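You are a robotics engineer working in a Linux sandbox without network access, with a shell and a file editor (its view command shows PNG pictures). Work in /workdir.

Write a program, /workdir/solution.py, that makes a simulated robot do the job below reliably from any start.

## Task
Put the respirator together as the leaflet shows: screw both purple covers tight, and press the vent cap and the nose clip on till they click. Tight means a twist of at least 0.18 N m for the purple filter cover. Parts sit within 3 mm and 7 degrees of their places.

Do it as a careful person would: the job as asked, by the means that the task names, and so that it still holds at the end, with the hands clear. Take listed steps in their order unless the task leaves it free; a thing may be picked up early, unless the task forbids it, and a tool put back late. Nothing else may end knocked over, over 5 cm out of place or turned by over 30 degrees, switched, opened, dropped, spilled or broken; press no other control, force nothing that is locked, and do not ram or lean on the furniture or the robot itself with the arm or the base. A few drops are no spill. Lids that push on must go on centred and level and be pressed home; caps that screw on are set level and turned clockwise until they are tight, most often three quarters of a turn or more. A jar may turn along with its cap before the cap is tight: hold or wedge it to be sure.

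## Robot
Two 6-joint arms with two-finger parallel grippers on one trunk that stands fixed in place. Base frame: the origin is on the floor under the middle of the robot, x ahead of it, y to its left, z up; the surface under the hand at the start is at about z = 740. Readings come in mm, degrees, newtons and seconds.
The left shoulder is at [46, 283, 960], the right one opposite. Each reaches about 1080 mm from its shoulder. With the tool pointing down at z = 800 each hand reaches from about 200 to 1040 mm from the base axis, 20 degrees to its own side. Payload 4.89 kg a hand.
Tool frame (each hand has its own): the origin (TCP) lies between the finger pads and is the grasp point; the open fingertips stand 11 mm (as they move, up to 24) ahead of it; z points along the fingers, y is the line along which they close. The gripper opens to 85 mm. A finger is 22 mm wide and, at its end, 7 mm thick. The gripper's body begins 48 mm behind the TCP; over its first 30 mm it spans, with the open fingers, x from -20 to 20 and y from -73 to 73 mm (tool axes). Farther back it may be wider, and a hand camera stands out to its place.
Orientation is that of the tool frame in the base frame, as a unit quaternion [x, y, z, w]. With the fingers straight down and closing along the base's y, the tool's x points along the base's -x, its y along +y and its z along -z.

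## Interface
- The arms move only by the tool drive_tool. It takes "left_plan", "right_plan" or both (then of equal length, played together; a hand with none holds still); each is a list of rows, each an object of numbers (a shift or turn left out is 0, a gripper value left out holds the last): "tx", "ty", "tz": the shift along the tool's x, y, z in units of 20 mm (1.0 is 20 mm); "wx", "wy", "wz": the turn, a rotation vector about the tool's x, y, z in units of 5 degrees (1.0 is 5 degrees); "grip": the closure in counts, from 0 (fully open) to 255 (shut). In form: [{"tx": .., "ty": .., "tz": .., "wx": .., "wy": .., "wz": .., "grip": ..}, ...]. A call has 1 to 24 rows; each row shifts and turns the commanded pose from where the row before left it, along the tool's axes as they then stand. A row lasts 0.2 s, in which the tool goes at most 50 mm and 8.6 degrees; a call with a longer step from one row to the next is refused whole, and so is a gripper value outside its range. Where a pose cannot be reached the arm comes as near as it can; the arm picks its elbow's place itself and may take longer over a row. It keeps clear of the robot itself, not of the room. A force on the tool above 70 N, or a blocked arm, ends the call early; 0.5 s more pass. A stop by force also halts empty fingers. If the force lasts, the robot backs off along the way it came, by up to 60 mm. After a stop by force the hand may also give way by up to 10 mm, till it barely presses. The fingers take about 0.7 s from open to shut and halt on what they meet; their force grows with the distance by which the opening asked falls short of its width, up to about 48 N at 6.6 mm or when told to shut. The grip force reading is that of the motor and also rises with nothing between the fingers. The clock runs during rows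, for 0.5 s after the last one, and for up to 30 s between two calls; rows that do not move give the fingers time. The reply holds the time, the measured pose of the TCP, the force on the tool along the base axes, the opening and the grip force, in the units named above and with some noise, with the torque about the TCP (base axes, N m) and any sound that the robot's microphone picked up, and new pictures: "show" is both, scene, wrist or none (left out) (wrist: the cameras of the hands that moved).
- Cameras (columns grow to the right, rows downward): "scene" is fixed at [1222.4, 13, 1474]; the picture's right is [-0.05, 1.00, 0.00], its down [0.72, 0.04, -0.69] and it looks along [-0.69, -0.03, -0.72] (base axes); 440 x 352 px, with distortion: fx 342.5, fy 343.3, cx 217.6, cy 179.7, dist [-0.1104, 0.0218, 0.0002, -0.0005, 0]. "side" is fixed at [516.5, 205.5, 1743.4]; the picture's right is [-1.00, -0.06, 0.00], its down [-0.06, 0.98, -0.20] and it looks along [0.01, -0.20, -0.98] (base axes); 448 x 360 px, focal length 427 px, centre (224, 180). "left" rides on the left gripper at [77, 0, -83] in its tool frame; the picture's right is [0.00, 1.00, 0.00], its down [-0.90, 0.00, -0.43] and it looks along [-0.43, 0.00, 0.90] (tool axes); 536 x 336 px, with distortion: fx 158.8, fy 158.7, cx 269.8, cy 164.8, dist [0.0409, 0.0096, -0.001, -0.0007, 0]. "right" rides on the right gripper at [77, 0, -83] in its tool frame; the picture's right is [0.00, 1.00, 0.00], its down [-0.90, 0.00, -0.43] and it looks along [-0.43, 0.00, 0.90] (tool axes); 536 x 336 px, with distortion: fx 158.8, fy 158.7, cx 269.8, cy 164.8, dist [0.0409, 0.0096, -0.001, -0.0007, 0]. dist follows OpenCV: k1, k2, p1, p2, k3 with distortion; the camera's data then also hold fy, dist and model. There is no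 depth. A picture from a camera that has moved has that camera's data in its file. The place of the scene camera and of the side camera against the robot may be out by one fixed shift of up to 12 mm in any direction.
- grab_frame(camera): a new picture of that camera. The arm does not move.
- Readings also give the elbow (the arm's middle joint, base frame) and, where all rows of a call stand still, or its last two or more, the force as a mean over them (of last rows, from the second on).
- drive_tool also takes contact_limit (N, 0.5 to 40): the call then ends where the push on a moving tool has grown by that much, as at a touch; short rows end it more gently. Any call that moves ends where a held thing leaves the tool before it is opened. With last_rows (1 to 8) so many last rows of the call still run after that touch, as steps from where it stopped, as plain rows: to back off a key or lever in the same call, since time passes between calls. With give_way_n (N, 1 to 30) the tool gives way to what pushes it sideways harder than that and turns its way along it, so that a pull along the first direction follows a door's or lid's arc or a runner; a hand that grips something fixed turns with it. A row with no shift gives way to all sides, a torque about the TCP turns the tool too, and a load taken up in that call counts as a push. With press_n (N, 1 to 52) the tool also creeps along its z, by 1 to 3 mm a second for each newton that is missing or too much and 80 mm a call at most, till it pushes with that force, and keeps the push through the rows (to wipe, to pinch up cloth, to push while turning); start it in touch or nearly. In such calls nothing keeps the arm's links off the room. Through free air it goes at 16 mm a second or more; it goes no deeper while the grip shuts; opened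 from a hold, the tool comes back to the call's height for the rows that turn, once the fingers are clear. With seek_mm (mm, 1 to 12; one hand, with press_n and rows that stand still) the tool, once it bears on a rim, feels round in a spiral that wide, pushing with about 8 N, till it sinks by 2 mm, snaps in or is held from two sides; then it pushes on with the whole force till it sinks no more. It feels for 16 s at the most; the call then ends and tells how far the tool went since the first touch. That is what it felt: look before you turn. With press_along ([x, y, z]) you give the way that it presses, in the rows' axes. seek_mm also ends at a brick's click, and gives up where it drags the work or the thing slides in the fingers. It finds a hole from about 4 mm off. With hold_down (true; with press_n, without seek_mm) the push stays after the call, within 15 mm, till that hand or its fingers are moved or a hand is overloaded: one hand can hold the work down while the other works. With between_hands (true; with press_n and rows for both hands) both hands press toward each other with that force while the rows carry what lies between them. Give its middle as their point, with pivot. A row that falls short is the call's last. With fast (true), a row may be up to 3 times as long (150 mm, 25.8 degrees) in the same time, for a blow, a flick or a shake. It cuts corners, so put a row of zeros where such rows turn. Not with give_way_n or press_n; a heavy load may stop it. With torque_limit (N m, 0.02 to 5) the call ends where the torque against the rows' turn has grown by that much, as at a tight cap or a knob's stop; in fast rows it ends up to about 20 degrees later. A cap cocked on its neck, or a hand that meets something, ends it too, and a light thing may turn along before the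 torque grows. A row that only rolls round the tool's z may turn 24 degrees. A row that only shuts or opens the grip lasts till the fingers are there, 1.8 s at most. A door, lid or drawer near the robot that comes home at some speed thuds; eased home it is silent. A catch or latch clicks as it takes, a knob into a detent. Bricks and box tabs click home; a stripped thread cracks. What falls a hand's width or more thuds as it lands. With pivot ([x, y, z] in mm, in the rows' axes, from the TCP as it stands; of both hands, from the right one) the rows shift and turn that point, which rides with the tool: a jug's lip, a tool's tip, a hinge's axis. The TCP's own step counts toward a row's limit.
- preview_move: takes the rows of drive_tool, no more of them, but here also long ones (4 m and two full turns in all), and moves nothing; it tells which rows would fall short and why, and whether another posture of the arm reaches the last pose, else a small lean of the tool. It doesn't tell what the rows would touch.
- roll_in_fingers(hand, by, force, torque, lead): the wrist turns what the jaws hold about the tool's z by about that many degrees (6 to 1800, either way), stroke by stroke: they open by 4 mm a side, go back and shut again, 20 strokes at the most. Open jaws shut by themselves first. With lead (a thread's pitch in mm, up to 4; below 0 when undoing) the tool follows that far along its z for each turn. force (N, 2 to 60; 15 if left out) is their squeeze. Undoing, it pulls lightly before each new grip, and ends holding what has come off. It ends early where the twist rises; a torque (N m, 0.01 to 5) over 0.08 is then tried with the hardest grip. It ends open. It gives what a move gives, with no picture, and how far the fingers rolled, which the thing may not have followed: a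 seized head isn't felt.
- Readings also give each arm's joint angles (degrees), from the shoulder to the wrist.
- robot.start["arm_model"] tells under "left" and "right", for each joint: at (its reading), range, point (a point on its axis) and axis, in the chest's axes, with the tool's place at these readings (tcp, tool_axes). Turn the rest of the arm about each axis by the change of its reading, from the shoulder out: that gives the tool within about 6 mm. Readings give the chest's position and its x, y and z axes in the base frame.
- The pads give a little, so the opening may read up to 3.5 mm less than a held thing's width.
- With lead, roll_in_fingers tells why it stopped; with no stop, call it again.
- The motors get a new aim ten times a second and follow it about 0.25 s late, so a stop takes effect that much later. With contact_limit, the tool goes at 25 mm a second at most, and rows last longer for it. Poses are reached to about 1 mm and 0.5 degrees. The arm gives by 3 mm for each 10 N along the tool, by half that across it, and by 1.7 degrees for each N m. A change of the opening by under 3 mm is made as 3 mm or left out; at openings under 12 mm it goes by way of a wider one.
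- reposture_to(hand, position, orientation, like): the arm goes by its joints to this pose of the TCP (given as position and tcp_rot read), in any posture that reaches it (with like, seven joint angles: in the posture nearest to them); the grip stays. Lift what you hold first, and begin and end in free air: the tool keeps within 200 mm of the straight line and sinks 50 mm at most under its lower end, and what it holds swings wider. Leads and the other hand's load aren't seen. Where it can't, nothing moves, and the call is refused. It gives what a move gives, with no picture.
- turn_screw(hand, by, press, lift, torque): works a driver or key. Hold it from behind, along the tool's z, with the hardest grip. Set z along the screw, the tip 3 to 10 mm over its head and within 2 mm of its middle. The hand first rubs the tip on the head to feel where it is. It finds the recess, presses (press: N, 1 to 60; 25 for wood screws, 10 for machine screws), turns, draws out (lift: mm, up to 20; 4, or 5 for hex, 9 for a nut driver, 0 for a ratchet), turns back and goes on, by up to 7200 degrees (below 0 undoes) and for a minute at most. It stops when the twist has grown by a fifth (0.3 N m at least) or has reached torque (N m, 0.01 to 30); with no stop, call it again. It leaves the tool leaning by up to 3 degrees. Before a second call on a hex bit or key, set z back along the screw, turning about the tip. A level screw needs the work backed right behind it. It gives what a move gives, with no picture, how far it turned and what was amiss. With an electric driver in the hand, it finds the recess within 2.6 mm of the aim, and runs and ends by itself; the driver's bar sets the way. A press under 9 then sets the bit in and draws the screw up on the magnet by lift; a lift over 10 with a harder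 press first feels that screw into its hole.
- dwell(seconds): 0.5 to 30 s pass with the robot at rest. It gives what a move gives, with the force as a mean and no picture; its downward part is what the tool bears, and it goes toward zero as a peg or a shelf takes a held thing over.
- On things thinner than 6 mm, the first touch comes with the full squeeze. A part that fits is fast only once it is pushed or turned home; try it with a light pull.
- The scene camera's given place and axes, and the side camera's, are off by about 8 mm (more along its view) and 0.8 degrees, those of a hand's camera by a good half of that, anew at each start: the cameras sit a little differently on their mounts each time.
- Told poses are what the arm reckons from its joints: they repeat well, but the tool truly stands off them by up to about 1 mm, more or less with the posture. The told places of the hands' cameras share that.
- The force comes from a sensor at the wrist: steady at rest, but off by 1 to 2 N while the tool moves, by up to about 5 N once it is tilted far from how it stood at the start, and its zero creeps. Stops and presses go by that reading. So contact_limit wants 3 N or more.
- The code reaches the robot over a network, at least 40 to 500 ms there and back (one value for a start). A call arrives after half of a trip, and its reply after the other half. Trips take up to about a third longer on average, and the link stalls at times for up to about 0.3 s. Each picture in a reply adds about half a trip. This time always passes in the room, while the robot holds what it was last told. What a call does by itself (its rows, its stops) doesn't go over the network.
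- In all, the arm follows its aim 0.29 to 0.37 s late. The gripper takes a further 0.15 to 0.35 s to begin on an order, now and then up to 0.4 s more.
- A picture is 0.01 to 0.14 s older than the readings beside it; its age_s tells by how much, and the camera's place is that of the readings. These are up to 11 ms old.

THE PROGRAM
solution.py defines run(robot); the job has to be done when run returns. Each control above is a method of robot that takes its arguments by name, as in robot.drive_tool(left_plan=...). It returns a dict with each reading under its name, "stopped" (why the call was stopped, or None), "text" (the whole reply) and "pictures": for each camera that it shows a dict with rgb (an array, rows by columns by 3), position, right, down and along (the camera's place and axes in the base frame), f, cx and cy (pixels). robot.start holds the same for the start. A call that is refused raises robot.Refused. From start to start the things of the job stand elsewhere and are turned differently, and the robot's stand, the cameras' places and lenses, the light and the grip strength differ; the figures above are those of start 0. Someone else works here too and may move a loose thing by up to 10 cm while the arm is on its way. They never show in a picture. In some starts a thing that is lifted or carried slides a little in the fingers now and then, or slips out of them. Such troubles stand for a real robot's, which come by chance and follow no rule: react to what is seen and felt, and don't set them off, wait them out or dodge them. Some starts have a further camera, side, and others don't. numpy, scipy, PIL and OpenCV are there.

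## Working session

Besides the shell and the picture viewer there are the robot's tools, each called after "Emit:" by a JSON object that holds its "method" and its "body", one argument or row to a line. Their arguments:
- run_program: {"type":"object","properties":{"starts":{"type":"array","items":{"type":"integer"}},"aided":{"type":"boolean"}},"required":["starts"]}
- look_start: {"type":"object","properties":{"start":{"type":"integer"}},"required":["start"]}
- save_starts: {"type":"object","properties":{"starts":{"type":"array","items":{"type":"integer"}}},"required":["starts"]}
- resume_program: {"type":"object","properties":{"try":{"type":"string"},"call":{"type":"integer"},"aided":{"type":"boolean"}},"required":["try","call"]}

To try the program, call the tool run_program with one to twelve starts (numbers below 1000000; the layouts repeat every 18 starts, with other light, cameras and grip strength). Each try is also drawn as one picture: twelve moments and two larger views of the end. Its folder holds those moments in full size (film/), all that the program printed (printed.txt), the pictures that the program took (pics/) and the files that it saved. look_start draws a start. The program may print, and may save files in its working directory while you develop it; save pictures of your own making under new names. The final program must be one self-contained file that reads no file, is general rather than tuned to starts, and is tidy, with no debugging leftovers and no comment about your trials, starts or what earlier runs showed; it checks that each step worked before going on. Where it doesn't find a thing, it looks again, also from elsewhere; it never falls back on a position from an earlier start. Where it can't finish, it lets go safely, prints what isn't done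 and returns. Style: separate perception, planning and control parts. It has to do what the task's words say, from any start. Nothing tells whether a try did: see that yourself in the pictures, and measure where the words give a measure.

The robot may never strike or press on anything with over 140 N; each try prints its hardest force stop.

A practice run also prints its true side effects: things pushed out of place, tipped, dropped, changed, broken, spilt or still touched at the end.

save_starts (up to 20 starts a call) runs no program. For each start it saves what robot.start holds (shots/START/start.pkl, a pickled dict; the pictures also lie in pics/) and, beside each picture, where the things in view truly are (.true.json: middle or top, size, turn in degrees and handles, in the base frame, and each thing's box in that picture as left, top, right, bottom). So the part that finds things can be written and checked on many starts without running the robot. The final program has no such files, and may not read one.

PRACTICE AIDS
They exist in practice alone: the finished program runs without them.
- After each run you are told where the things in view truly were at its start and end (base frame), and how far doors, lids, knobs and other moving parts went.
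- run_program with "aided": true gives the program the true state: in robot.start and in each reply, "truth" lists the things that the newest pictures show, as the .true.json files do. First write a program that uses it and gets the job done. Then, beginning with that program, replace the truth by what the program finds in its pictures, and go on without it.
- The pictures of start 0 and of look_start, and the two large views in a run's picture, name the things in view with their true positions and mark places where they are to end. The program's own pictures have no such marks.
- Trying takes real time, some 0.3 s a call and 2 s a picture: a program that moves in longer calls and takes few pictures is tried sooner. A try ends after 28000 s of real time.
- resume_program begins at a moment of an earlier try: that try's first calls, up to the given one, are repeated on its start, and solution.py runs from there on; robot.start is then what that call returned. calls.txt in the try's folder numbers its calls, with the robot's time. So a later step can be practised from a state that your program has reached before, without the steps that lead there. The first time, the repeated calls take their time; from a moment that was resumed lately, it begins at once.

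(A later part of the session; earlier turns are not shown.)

```bash
cd /workdir; cat src/e_job.py
```

```text
# ======================================================================================
# The job
# ======================================================================================

TRIES = 8
FLUSH = 2.3                                 # a part that is felt higher over its place than this is pushed harder;
PROUD = 3.3                                 # higher than this, it isn't home;
SUNK = 3.5                                  # and where nothing is felt down to this depth, it isn't there
CALIBRATION = ((-155, 250, 0), (-155, 320, 16), (-90, 320, 0), (-90, 250, 12), (0, 250, 0),      # roll, height, slant
               (0, 310, 0), (90, 250, 0), (90, 320, 12), (155, 320, 0), (155, 250, 16))


class Job:
    def __init__(self, robot):
        self.robot = robot
        self.hands = [Hand(robot, side) for side in ("right", "left")]
        self.working = list(self.hands)     # the hands that are not parked
        self.fitter = None                  # the hand that may have left the present part on its seat
        self.scene = Scene(make_pose(WORKPLACE, TABLE + BOARD_HEIGHT))

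    # ---- Moving about. ----

    def park(self, hand):
        if hand in self.working:
            hand.move(*plan_route(self.scene, hand.reach, hand.aim, plan_parking(hand.reach)))
            self.working.remove(hand)

    def go(self, hand, goal):
        for other in self.hands:
            if other is not hand:
                self.park(other)
        self.working = [hand]
        hand.move(*plan_route(self.scene, hand.reach, hand.aim, goal))

    def look_at(self, hand, point, height=255.0, yaw=None, slant=0.0):
        pose = plan_view(self.scene, hand.reach, point, height, hand.aim[3] if yaw is None else yaw, slant)
        if pose is None:
            raise Failed("no view from above is in reach")
        self.go(hand, pose)
        return hand.look()

    def nearest_hands(self, point):
        return sorted(self.hands, key=lambda hand: norm(point[:2] - hand.reach.base[:2]))

    # ---- Finding things. ----

    def search_board(self):
        """Looks for the board from high above."""
        board = find_board([self.look_at(hand, np.add(WORKPLACE, (x, hand.reach.base[1] / 3)), 450, 180)
                            for hand in self.hands for x in (-250, 50)])
        if board is None:
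            raise Failed("the board is not in sight")
        return board

    def sweep(self, height=300.0):
        """Views of the whole board from above, each with the hand that took it."""
        board, views = self.scene.board, []
        for x in (350, 200, 50, -50, -200, -350):
            hand = self.nearest_hands(to_world(board, [np.sign(x) * 300, 0, 0]))[0]
            views.append((hand, self.look_at(hand, to_world(board, [x, 0, 0]), height, board[3] + 180 * (x < 0))))
        return views

    def calibrate(self, hand):
        scene = self.scene
        for _ in range(3):
            yaws = scene.mask[3] + np.arange(0, 180, 5)
            view = self.look_at(hand, scene.mask, 300)
            scene.mask = match_mask(view, scene.mask, 130, yaws, scene.discs)[1]
            ahead = hand.reach.heading(scene.mask) + 180
            views = [self.look_at(hand, scene.mask, height, ahead - roll, slant)
                     for roll, height, slant in CALIBRATION[::1 if hand.roll < 0 else -1]]
            mount, mask, shares = calibrate(views, scene.mask, scene.discs)
            scene.mask = max((turned_to(mask, mask[3] + half) for half in (0, 180)),
                             key=lambda pose: sum(pin_contrast(view, pose) for view in views))
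            if np.sort(shares)[1] > 0.25:
                hand.mount = mount
                return
        raise Failed(f"the {hand.side} camera does not show the mask clearly")

    def take_stock(self, board):
        scene = self.scene
        scene.board = self.search_board() if board is None else board
        views = self.sweep()
        scene.mask = max((match_mask(view, make_pose(view.eye, scene.floor), 150, np.arange(0, 180, 15), scene.discs)
                          for _, view in views), key=lambda match: match[0])[1]
        for hand in sorted(self.hands, key=lambda hand: hand not in self.working):
            self.calibrate(hand)
        for hand, view in views:
            view.set_mount(hand.mount)
        views = [view for _, view in views]
        board = find_board(views)
        scene.board = scene.board if board is None else board
        scene.note_parts(views, scene.board, np.add(BOARD, 60), np.inf)
        scene.rails = [part.pose[:3] for part in scene.parts if part.kind.stand]

    def locate_mask(self, hand):
        for height, spin in ((285, 0), (285, 0), (340, 90), (285, 0)):
            view = self.look_at(hand, self.scene.mask, height, hand.aim[3] + spin)
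            if self.scene.note_mask(view):
                return view
        raise Failed("the mask is not in sight")

    def confirm(self, hand, aim, least):
        """Looks for a part where it is thought to lie. Gives it with the view, or else forgets it."""
        def is_it(part):
            return part.kind is aim.kind and norm((part.pose - aim.pose)[:2]) < 30

        for height, spin in ((255, 0), (300, 100)):
            with suppress(Failed):
                view = self.look_at(hand, aim.pose, height, hand.aim[3] + spin)
                self.scene.note_parts([view], aim.pose, (280, 280), 50)
                for part in self.scene.parts:
                    if is_it(part) and part.score > least:
                        return part, view
        self.scene.parts = [part for part in self.scene.parts if not is_it(part)]
        return None

    def locate(self, step):
        """A loose part for this step, seen from above by the hand that is to take it, with the view."""
        def promise(part):
            return part.astray + min(part.score, 0.8) - norm(part.pose[:2] - self.working[0].aim[:2]) / 2e4

        scene = self.scene
        for sweep_height, least in ((None, 0.4), (300, 0.3), (360, 0.2)):
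            if sweep_height:
                views = [view for _, view in self.sweep(sweep_height)]
                scene.note_parts(views, scene.board, np.add(BOARD, 160), np.inf)
            for _ in range(6):
                aim = max((part for part in scene.parts if part.kind is step.kind), key=promise, default=None)
                if aim is None:
                    break
                hand = self.choose_hand(aim, step)
                found = (aim, None) if aim.astray else self.confirm(hand, aim, least)
                if found:
                    return (hand, *found)
        raise Missing(f"no loose {step.kind.name} is in sight")

    def search_mask(self, hand, step):
        """Looks all round the mask for a fallen thin part. Tells whether it is in this step's cup, or else notes it."""
        scene, views = self.scene, [self.locate_mask(hand)]
        for corner in ((70, 70, 0), (70, -70, 0), (-70, -70, 0), (-70, 70, 0)):
            with suppress(Failed):
                views.append(self.look_at(hand, to_world(scene.mask, corner), 285))
        strays = sorted(find_strays(views, step.kind, scene.mask), key=lambda part: part.score)
        clearest = {scene.cup_under(part): part for part in strays}
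        if None in clearest and step.xy not in clearest:
            scene.note_stray(clearest[None])
        return step.xy in clearest

    def choose_hand(self, part, step):
        """The hand that can do most with a part: take it and fit it, or else take it with the least lean."""
        def worth(hand):
            grasp = plan_grasp(self.scene, hand.reach, part, hand.aim[3])
            return -np.inf if grasp is None else self.can_fit(hand, step, grasp.hold) - abs(grasp.hold[4])

        return max(self.nearest_hands(part.pose), key=worth)

    def can_fit(self, hand, step, hold):
        seat = step.seat(self.scene.mask, step.low)
        return not hold[4] and plan_setting(self.scene, hand.reach, step.kind, seat, hold, 180) is not None

    # ---- Handling parts. ----

    def approach(self, hand, part, view):
        """Brings the open hand over a part, measuring it on the way. Gives the grasp."""
        scene, views = self.scene, [view]
        part.pose = measure_part(views, part, scene.floor)
        hand.grip(HANDLING[part.kind].wide)
        for _ in range(4):
            grasp = plan_grasp(scene, hand.reach, part, hand.aim[3])
            if grasp is None:
                raise Failed(f"the {part.kind.name} can't be reached")
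            rest = grasp.above - hand.aim
            if len(views) > 1 and norm(rest[:3]) < 5 and norm(rest[3:]) < 12:
                hand.move(grasp.above)
                return grasp
            self.go(hand, grasp.above)
            views.append(hand.look())
            pose = measure_part(views, part, scene.floor)
            if pose is None:
                break
            part.pose = pose
        raise Failed(f"the {part.kind.name} is not where it was seen")

    def close_on(self, hand, grasp):
        """From above a part, goes down and grips it."""
        kind, tool, opening = grasp.kind, grasp.tool, hand.opening
        way = np.r_[axes(grasp.pose)[:, 2], 0, 0, 0]
        try:
            touched = hand.feel(tool + 6 * way, step=5.0, force=6.0)
            if not touched:
                hand.settle(tool + 6 * way)
                touched = hand.feel(tool - grasp.deeper * way) and (hand.pose - tool) @ way > 2
            if touched:
                raise Failed(f"the fingers met something over the {kind.name}")
            hand.grip(HANDLING[kind].shut)
            if not hand.grips(HANDLING[kind]):
                raise Failed(f"the fingers did not close on the {kind.name}")
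        except Failed:
            self.scene.misses.append(tool)
            hand.release(opening)
            hand.move(grasp.above)
            raise
        x, _, z = relative(grasp.pose, hand.pose)[:3]
        hand.hold = np.r_[x, grasp.hold[1], z, grasp.hold[3:]]

    def pick(self, step):
        """Takes a loose part for this step. Gives the hand, and whether the part lay squarely."""
        hand, part, view = self.locate(step)
        part.score /= 2
        grasp = self.approach(hand, part, view)
        self.close_on(hand, grasp)
        self.scene.parts.remove(part)
        hand.move(grasp.above, step=20.0)
        if not hand.grips(HANDLING[part.kind]):
            self.put_down(hand, Part(part.kind, grasp.pose, part.score), grasp.tool)
            raise Failed(f"the {part.kind.name} is not held well")
        return hand, not (part.astray or grasp.deeper)

    def put_down(self, hand, part, tool):
        """From above a place, lowers the held part till it touches, and leaves it there."""
        way = np.r_[axes(part.pose)[:, 2], 0, 0, 0]
        if not hand.feel(tool + 10 * way, step=5.0, force=6.0):
            hand.feel(tool - 4 * way)
        hand.release(HANDLING[part.kind].wide)
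        hand.move(hover(tool, part.pose), step=20.0)
        self.scene.parts.append(part)

    def lay_down(self, hand, kind):
        """Sets the held part on the board where either hand reaches it well."""
        scene = self.scene
        spot = plan_free_spot(scene, kind, [each.reach for each in self.hands])
        tool = None if spot is None else plan_setting(scene, hand.reach, kind, spot, hand.hold, hand.aim[3], any_yaw=True)
        if tool is None:
            raise Failed(f"there is no free place for the {kind.name}")
        self.go(hand, hover(tool, spot))
        self.put_down(hand, Part(kind, turned_to(spot, tool[3])), tool)

    def fetch(self, step):
        """Gets a part squarely into a hand that can fit it, by way of the board if need be. Gives that hand."""
        hand, square = self.pick(step)
        if not (square and self.can_fit(hand, step, hand.hold)):
            self.lay_down(hand, step.kind)
            hand, _ = self.pick(step)
        return hand

    # ---- Fitting parts. ----

    def aim_at_seat(self, hand, step, hold, height):
        """Brings the hand over a seat. Gives the tool's pose that puts a part with this hold at this height."""
        for _ in range(3):
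            self.locate_mask(hand)
            seat = step.seat(self.scene.mask, height)
            tool = plan_setting(self.scene, hand.reach, step.kind, seat, hold, hand.aim[3])
            if tool is None:
                raise Failed(f"the {step.where} is out of reach")
            self.go(hand, hover(tool, seat))
            if self.scene.mask_stayed(hand.look()):
                return tool
        raise Failed("the mask does not stay where it was seen")

    def set_on(self, hand, step):
        """Lowers the held part onto its seat, and feels for the way in if it is caught above it."""
        tool = self.aim_at_seat(hand, step, hand.hold, step.low)
        hand.clicked = False
        hand.settle(raised(tool, 32 if step.kind is COVER else 20))
        caught = all(hand.feel(tool) and hand.pose[2] - tool[2] > 6.5 for _ in range(3))
        if caught and HANDLING[step.kind].guided and hand.pose[2] - tool[2] < 16:
            hand.press(10, seek_mm=4)
        if hand.pose[2] - tool[2] > 7.5:
            raise Failed(f"the {step.kind.name} does not go down on the {step.where}")
        self.fitter = hand

    def inspect(self, hand, step, proud=0.0):
        """How far off its place this step's part is seen, or None if neither of two views shows it there."""
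        view = self.locate_mask(hand)
        place = step.seat(self.scene.mask, step.foot + proud)
        offset = seat_offset(view, step.kind, place)
        return seat_offset(self.look_at(hand, place, 285), step.kind, place) if offset is None else offset

    def try_seat(self, hand, step):
        """Goes back to a seat after a trouble. If the part is there but yields to a light pull, lays it on the board."""
        hold, thin = plan_hold(step.kind), step.kind.thin
        offset = None if step.kind is RING else self.inspect(hand, step)    # one view can't tell a ring's height
        if thin and offset is None and self.search_mask(hand, step):
            offset = np.zeros(6)
        if offset is None:
            self.fitter = None
            return
        tool = self.aim_at_seat(hand, step, hold, step.foot)
        if thin and not offset.any():       # in its recess it can only be pressed again
            return
        proud = max(self.press_home(hand, step), 0)
        grasp = Grasp(step.kind, turned_to(step.seat(self.scene.mask, step.foot + proud) + offset, tool[3]), hold)
        hand.grip(HANDLING[step.kind].loose)
        hand.move(grasp.above)
        try:
            self.close_on(hand, grasp)
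            fast = hand.feel(raised(grasp.tool, 6), step=0.5, force=3.0)
        except Failed:
            return
        if fast:
            hand.move(grasp.tool)
            hand.clicked = True
        else:
            self.fitter = None
            self.lay_down(hand, step.kind)

    def press_home(self, hand, step):
        """Pushes a part home with the fingertips, and tells how far it then stands proud."""
        handling = HANDLING[step.kind]
        over = turned_to(step.seat(self.scene.mask, step.foot + handling.top + tip_ahead(handling.tamp)), hand.aim[3])
        hand.move(np.r_[hand.aim[:2], raised(over, 20)[2:]], raised(over, 20), step=10.0)
        hand.grip(handling.tamp)
        hand.feel(raised(over, -6))
        proud = hand.pose[2] - over[2]
        for force in handling.forces if proud > -SUNK else ():
            proud = hand.press(force)[0][2] - over[2] if force else proud
            if hand.clicked if handling.clicks else proud < FLUSH:
                break
        hand.move(raised(over, 30), step=10.0)
        return proud

    def make_fast(self, hand, step):
        """Screws or presses the part on the seat home, and checks it by touch, sound and sight."""
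        kind, handling = step.kind, HANDLING[step.kind]
        tight = kind is not COVER or hand.grips(handling) and hand.screw(handling.loose)
        hand.release(handling.loose)
        proud = self.press_home(hand, step)
        offset = self.inspect(hand, step, max(proud, 0))
        if proud < -SUNK or offset is None:
            raise Failed(f"the {kind.name} is not on the {step.where}")
        if offset.any():
            raise Failed(f"the {kind.name} lies off its place")
        if proud > PROUD:
            raise Failed(f"the {kind.name} stands {proud:.0f} mm proud")
        if not tight:
            raise Failed(f"the {kind.name} does not get tight")
        if handling.clicks and not hand.clicked:
            raise Failed(f"the {kind.name} has not clicked")

    def attempt(self, step):
        if self.fitter:
            self.try_seat(self.fitter, step)
        if not self.fitter:
            self.set_on(self.fetch(step), step)
        self.make_fast(self.fitter, step)
        self.fitter = None
        self.scene.note_fitted(step)

    def recover(self, step, trouble):
        """Empties the hands after a trouble; a part that is on its seat stays there."""
        scene = self.scene
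        if isinstance(trouble, Lost) and not self.fitter:
            scene.parts.append(Part(step.kind, make_pose(self.working[0].aim, scene.floor)))
        for hand in self.hands:
            if hand is self.fitter and hand.hold is not None:
                hand.release(HANDLING[step.kind].loose)
            elif hand.hold is not None:
                with suppress(Lost):
                    self.lay_down(hand, step.kind)
        may_be_on_mask = isinstance(trouble, (Lost, Missing)) or any(part.astray for part in scene.parts)
        scene.parts = [part for part in scene.parts if not part.astray]
        if may_be_on_mask and not self.fitter:
            able = (hand for hand in self.working + self.hands if self.can_fit(hand, step, plan_hold(step.kind)))
            self.fitter = next(able, None)

    # ---- The whole job. ----

    def prepare(self):
        pictures, tools = self.robot.start["pictures"], {hand.side: hand.pose for hand in self.hands}
        board = find_board([View(picture, tool=tools.get(name)) for name, picture in pictures.items()])
        for tries_left in reversed(range(3)):
            try:
                return self.take_stock(board)
            except Failed:
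                board = None
                if not tries_left:
                    raise

    def fit(self, step):
        tries_left = TRIES
        while True:
            try:
                return self.attempt(step)
            except Failed as trouble:
                self.recover(step, trouble)
                tries_left -= TRIES // 2 if isinstance(trouble, Missing) else 1
                if tries_left <= 0:
                    raise

    def withdraw(self):
        """Sets down whatever is still held, right where the hand is, and takes both hands away."""
        for hand in self.hands:
            with suppress(Failed):
                if hand.hold is not None:
                    hand.feel(np.r_[hand.aim[:2], self.scene.floor + 20, hand.aim[3:]], step=5.0)
                    hand.release(min(hand.opening + 12, 85))
                self.park(hand)

    def run(self):
        steps = list(STEPS)
        try:
            self.prepare()
            while steps:
                self.fit(steps[0])
                steps.pop(0)
        except Failed as trouble:
            left = ", ".join(f"{step.kind.name} ({step.where})" for step in steps)
            print(f"Stopped: {trouble}. Not done: {left}.")
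        finally:
            self.withdraw()


def run(robot):
    Job(robot).run()
```

```bash
cd /workdir; cp keep/solution_057.py solution.py; ls runs | tail -5; cat dev/t_a.py; echo ------; cat dev/x_tools.py; echo ------; cat dev/x_drop.py; echo -----; cat dev/trace.py; echo ----; cat dev/load.py
```

```text
059_start6008
060_start15
060_start3
060_start4
060_start7
exec(open('dev/load.py').read())
import time
D=[d for f in sorted(glob.glob('runs/060_*/drops.pkl')) for d in L(f)]
D=[d for d in D if d['truth']['centre'][2]>700]
K={k.name:k for k in KINDS}; ims=[];lab=[]
for i,d in sorted(enumerate(D),key=lambda x:(x[1]['kind'],x[1]['truth']['tilt'])):
    t=d['truth']; k=K[d['kind']]; v=vw(d['views'][0]); c=np.array(t['centre'])
    ps=[p for p in find_parts([v],make_pose(c,749),(120,120)) if norm(p.pose[:2]-c[:2])<20 and p.kind is k]
    t0=time.time()
    if ps: kk,pose=tell_way_up(v,ps[0]); s='side' if kk.tipped else 'over' if kk.after else 'up'
    else: sc,_,pose=match_tilt(v,k,make_pose(v.eye,749),170,[90]); s=f'search {sc:.2f}'
    print(i,k.name[-9:],t['tilt'],s,(pose[:2]-c[:2]),round(time.time()-t0,1),'' if k.length else [round(float(match_tilt(v,k,make_pose(c,749),15,[a])[0]),2) for a in (0,20,40,60,90)])
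    if 60<t['tilt']<130:
        cc=v.project(c); n=160; half=max(k.width*.55,18); g=cc+(np.dstack(np.meshgrid(np.arange(n),np.arange(n)))-n/2)*2*half/n
        im=np.ascontiguousarray(gam(v.sample(g),.8)); f=lambda p:tuple(((v.project(to_world(pose,p))-cc)*n/2/half+n/2).round().astype(int).tolist())
        cv2.line(im,f([0,-k.width/2,k.width/2]),f([0,k.width/2,k.width/2]),(255,0,0)); cv2.line(im,f([0,0,k.width/2]),f([k.width/2,0,k.width/2]),(255,255,0)); ims.append(im); lab.append(i)
sheet(ims,8,labels=lab)
------
import random
WORD = {VALVE: 'blue', CLIP: 'yellow', CAP: 'silver', CARTRIDGE: 'grey', COVER: 'purple', RING: 'orange', DISC: 'white'}
def truths(job, kind, cams=('side', 'scene')):
    return list({tuple(t['centre']): t for cam in cams for t in job.robot.grab_frame(camera=cam)['truth'] if t['name'].startswith(WORD[kind])}.values())
def toss(job, hand, kind, tilt):
    """Lets the held part go while the hand travels."""
    scene = job.scene
    for _ in range(300):
        spot = to_world(scene.board, [random.uniform(-300, 300), random.uniform(-90, 70), 0])
        if box_distance(to_local(scene.mask, spot), *PLATE) < 15: continue
        way = bearing(random.uniform(0, 360))
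        mid = make_pose(spot, scene.floor + random.uniform(150, 200), hand.reach.heading(spot) + 180 + random.uniform(-90, 90), tilt * bearing(random.uniform(0, 360)))
        a, b = (mid + np.r_[k * way, 0, 0, 0, 0] for k in (-110, 70))
        if all(hand.reach.slack(p) > 10 and clearance(scene, p, 85) > 20 for p in (a, b)): break
    job.go(hand, a)
    rows = hand._rows([b], 45.0); rows[0]['grip'] = 0.0
    hand.hold = None
    try: hand._drive(rows); hand.aim = b
    except Failed: pass
    job.robot.dwell(seconds=2); hand.grip(85)
    return spot
def save(robot, first=0):
    open('trace.txt', 'w').write('\n'.join(TRACE) + '\n')
    pickle.dump(dict(start=dict(robot.start), log=LOG[first:]), open('data.pkl', 'wb'))
------
def run(robot):
    job = Job(robot); out = []
    try:
        job.prepare(); first = len(LOG); keep = []
        for kind in (COVER, CARTRIDGE, CAP, CLIP, VALVE):
            step = next(s for s in STEPS if s.kind is kind)
            todo = [p for p in job.scene.parts if p.kind is kind and p.score > 0.4][:kind.count]
            for part in todo:
                for n, tilt in enumerate((random.uniform(0, 15), random.uniform(0, 15), 40, 50)):
                    others = [p for p in job.scene.parts if p is not part]
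                    try:
                        hand = job.choose_hand(part, step)
                        view = job.look_at(hand, part.pose)
                        grasp = job.approach(hand, part, view); job.close_on(hand, grasp); job.scene.parts = others
                        hand.move(grasp.above, step=20.0)
                        spot = toss(job, hand, kind, tilt)
                    except Failed as e:
                        out.append('!' + str(e)[:25]); hand.hold = None; break
                    job.look_at(hand, spot, 330)
                    ts = [t for t in truths(job, kind, (hand.side, 'side', 'scene')) if all(norm(p.pose[:2] - t['centre'][:2]) > 8 for p in others if p.kind is kind)]
                    if not ts: out.append(f'{WORD[kind][:3]}:gone'); break
                    t = min(ts, key=lambda t: norm(np.array(t['centre'][:2]) - spot[:2])); c = np.array(t['centre'])
                    out.append(f'{WORD[kind][:3]}{n}:{t["tilt"]}/{t["foot_top_z"][0] - 749:.0f}/{norm(c[:2] - spot[:2]):.0f}')
                    part = Part(kind, make_pose(c, 749, t['yaw'])); job.scene.parts = others + [part]
                    if t['tilt'] > 5 or n == 0:
                        k = len(LOG); hand = job.nearest_hands(c)[0]
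                        for off, h in (((0, 0), 255), ((90, 0), 220), ((0, 90), 220), ((-90, 0), 220), ((0, -90), 220)):
                            with suppress(Failed): job.look_at(hand, c[:2] + off, h)
                        keep.append(dict(kind=kind.name, truth=t, views=LOG[k:], parts=[(p.kind.name, p.pose) for p in others], rails=job.scene.rails))
                    if t['tilt'] > 5 or t['foot_top_z'][0] < 745: break
        job.withdraw()
    except Exception: print(traceback.format_exc()[-500:])
    print(' '.join(out))
    pickle.dump(keep, open('drops.pkl', 'wb'))
-----


# ---- development harness ----
import pickle, sys, time, traceback
np.set_printoptions(suppress=True, linewidth=200, precision=1)
LOG = []; TRACE = []; NOTES = []; JOB = [None, -1]
def say(text, loud=False):
    TRACE.append(text)
    if loud: NOTES.append(f's{JOB[1]}[{len(LOG)}] ' + text.strip()[:90])
def _where():
    f = sys._getframe(2)
    while f.f_code.co_name in ('look', 'look_at', '_w', '<listcomp>', '<genexpr>', '_look'): f = f.f_back
    return f.f_code.co_name
def _look(self):
    self.rest(); r = self.robot.grab_frame(camera=self.side); j = JOB[0]
    LOG.append(dict(tag=_where(), side=self.side, pic=r['pictures'][self.side], pose=self.pose, mount=self.mount, truth=r.get('truth'), opening=self.opening,
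                    step=JOB[1], time=self.reply['time'], mask=j.scene.mask, board=j.scene.board, hold=self.hold, grip=float(self.read('grip_force'))))
    return View(r['pictures'][self.side], self.mount, self.pose)
Hand.look = _look
def _trace(cls, name, show, before=None):
    inner = getattr(cls, name)
    def _w(self, *a, **k):
        if before: before(self, *a, **k)
        try: r = inner(self, *a, **k)
        except Exception as e:
            if not getattr(e, 'said', 0): say(f'  !{name}: {type(e).__name__} {e}', True)
            e.said = 1; raise
        text = show(self, r, *a, **k)
        if text: say(text)
        return r
    setattr(cls, name, _w)
def _step(j, step, *a): JOB[1] = STEPS.index(step)
_trace(Job, 'attempt', lambda *a: '', _step)
_trace(Job, 'try_seat', lambda j, r, h, s: say('   tried seat, fast %s' % bool(j.fitter), True))
_trace(Job, 'pick', lambda j, r, s: f'[{len(LOG)}] t={r[0].reply["time"]:.0f} pick {s.kind.name} {r[0].side} at {r[0].pose} hold {r[0].hold} w={r[0].opening} g={r[0].read("grip_force")}')
_trace(Job, 'calibrate', lambda j, r, h: f'calibrated {h.side} {h.mount} mask {j.scene.mask}')
_trace(Job, 'take_stock', lambda j, r, *a: 'stock ' + ' '.join(f'{p.kind.name.split()[0][:4]}{p.kind.name.split()[1][:4]}:{p.score:.2f}' for p in j.scene.parts))
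_trace(Job, 'lay_down', lambda j, r, *a: f'   laid at {j.scene.parts[-1].pose}')
_trace(Job, 'aim_at_seat', lambda j, r, *a: f'   aim {r}')
_trace(Job, 'press_home', lambda j, r, h, s: f'   proud {r:.1f} clicked {h.clicked}')
_trace(Hand, 'feel', lambda h, r, g, **k: f'      feel {r} {(h.pose - g)[:3]} F {h.read("ft_force")}' if h.hold is not None else '')
def _press(h, r, f, *a, **k):
    if 'seek_mm' in k: say(f'      seek {r[0]} ' + str(r[1])[25:70], 'sank' not in str(r[1]))
_trace(Hand, 'press', _press)
_trace(Hand, 'screw', lambda h, r, *a: f'   screwed {r} t={h.reply["time"]} {h.pose} M {h.read("moment")}')
#_trace(Job, 'choose_hand', lambda j, r, p, s: f'   choose {r.side} {p.pose[:2]} of ' + ' '.join(f'{q.pose[:2]}{q.score:.2f}' for q in j.scene.parts if q.kind is p.kind))
_take = Hand._take
def _take2(self, reply):
    heard = [l for l in reply['text'].splitlines() if 'heard' in l]
    s = reply['stopped']
    if heard or (s and 'force on the tool changed' not in s): say(f'     * {reply["time"]} {heard} {(s or "")[:90].split("): ")[-1]} at {reply[self.side + "_position"]}', 'thud' in str(heard) or '70 N' in str(s) or 'left the' in str(s))
    return _take(self, reply)
Hand._take = _take2
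_job_init = Job.__init__
def _init(self, robot): JOB[0] = self; _job_init(self, robot)
Job.__init__ = _init
_run = run
def run(robot):
    t = time.process_time()
    try: _run(robot)
    except Exception: say(traceback.format_exc()); print(traceback.format_exc()[-500:])
    print('last step', JOB[1], 'cpu', round(time.process_time() - t), 'pics', len(LOG), '|', ' | '.join(NOTES)[:900])
    open('trace.txt', 'w').write('\n'.join(TRACE) + '\n')
    pickle.dump(dict(start=dict(robot.start), log=LOG), open('data.pkl', 'wb'))
----
import sys; sys.path.insert(0,'/workdir/dev'); sys.path.insert(0,'/workdir')
from dv import *
import os
for f in sorted(glob.glob('/workdir/src/[abc]*.py')): exec(compile(open(f).read(),f,'exec'))
RUNS=sorted(glob.glob('/workdir/runs/01[45]_start*/data.pkl'))
def tb(d):
    b=[t for t in d['truth'] if 'board' in t['name']][0]; return make_pose(b['centre'],749,b['yaw'])
def tm(d):
    b=[t for t in d['truth'] if 'mask' in t['name']][0]; return make_pose(b['centre'],749,b['yaw'])
def mk(d,e,mount=np.zeros(6)): return View(e['pic'],mount,e['pose']).balance(grid(tb(d),740,310,8).reshape(-1,3))
def mk(d,e,mount=np.zeros(6)): return View(e['pic'],mount,e['pose'])
NAME={'blue':VALVE,'orange':RING,'yellow':CLIP,'silver':CAP,'grey':CARTRIDGE,'white':DISC,'purple':COVER}
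def tparts(d): return [(NAME[t['name'].split()[0]],t) for t in d['truth'] if t['name'].split()[0] in NAME and t['name'].endswith(NAME[t['name'].split()[0]].name)]
np.set_printoptions(suppress=True,linewidth=220,precision=2)
def vw(e): return View(e['pic'],e['mount'],e['pose'])
def tl(e): return tparts(dict(truth=e['truth']))
def draw(v,k,p,half=50,n=300,reach=2.0):
    c=v.project(to_world(p,[0,0,k.height/2])); s=n/(2*half); g=c+(np.dstack(np.meshgrid(np.arange(n),np.arange(n)))-n/2)/s
    im=np.ascontiguousarray(gam(v.sample(g),.6)); e=part_edges(v,p,reach,k); f=lambda a:tuple(((a-c)*s+n/2).round().astype(int).tolist())
    for a,w in zip(e.pixels,e.weight):
        if w>.2: cv2.circle(im,f(a),1,(255,0,0),-1)
    for a in v.project(to_world(p,e.points)): cv2.circle(im,f(a),1,(255,255,0),-1)
    return im
```

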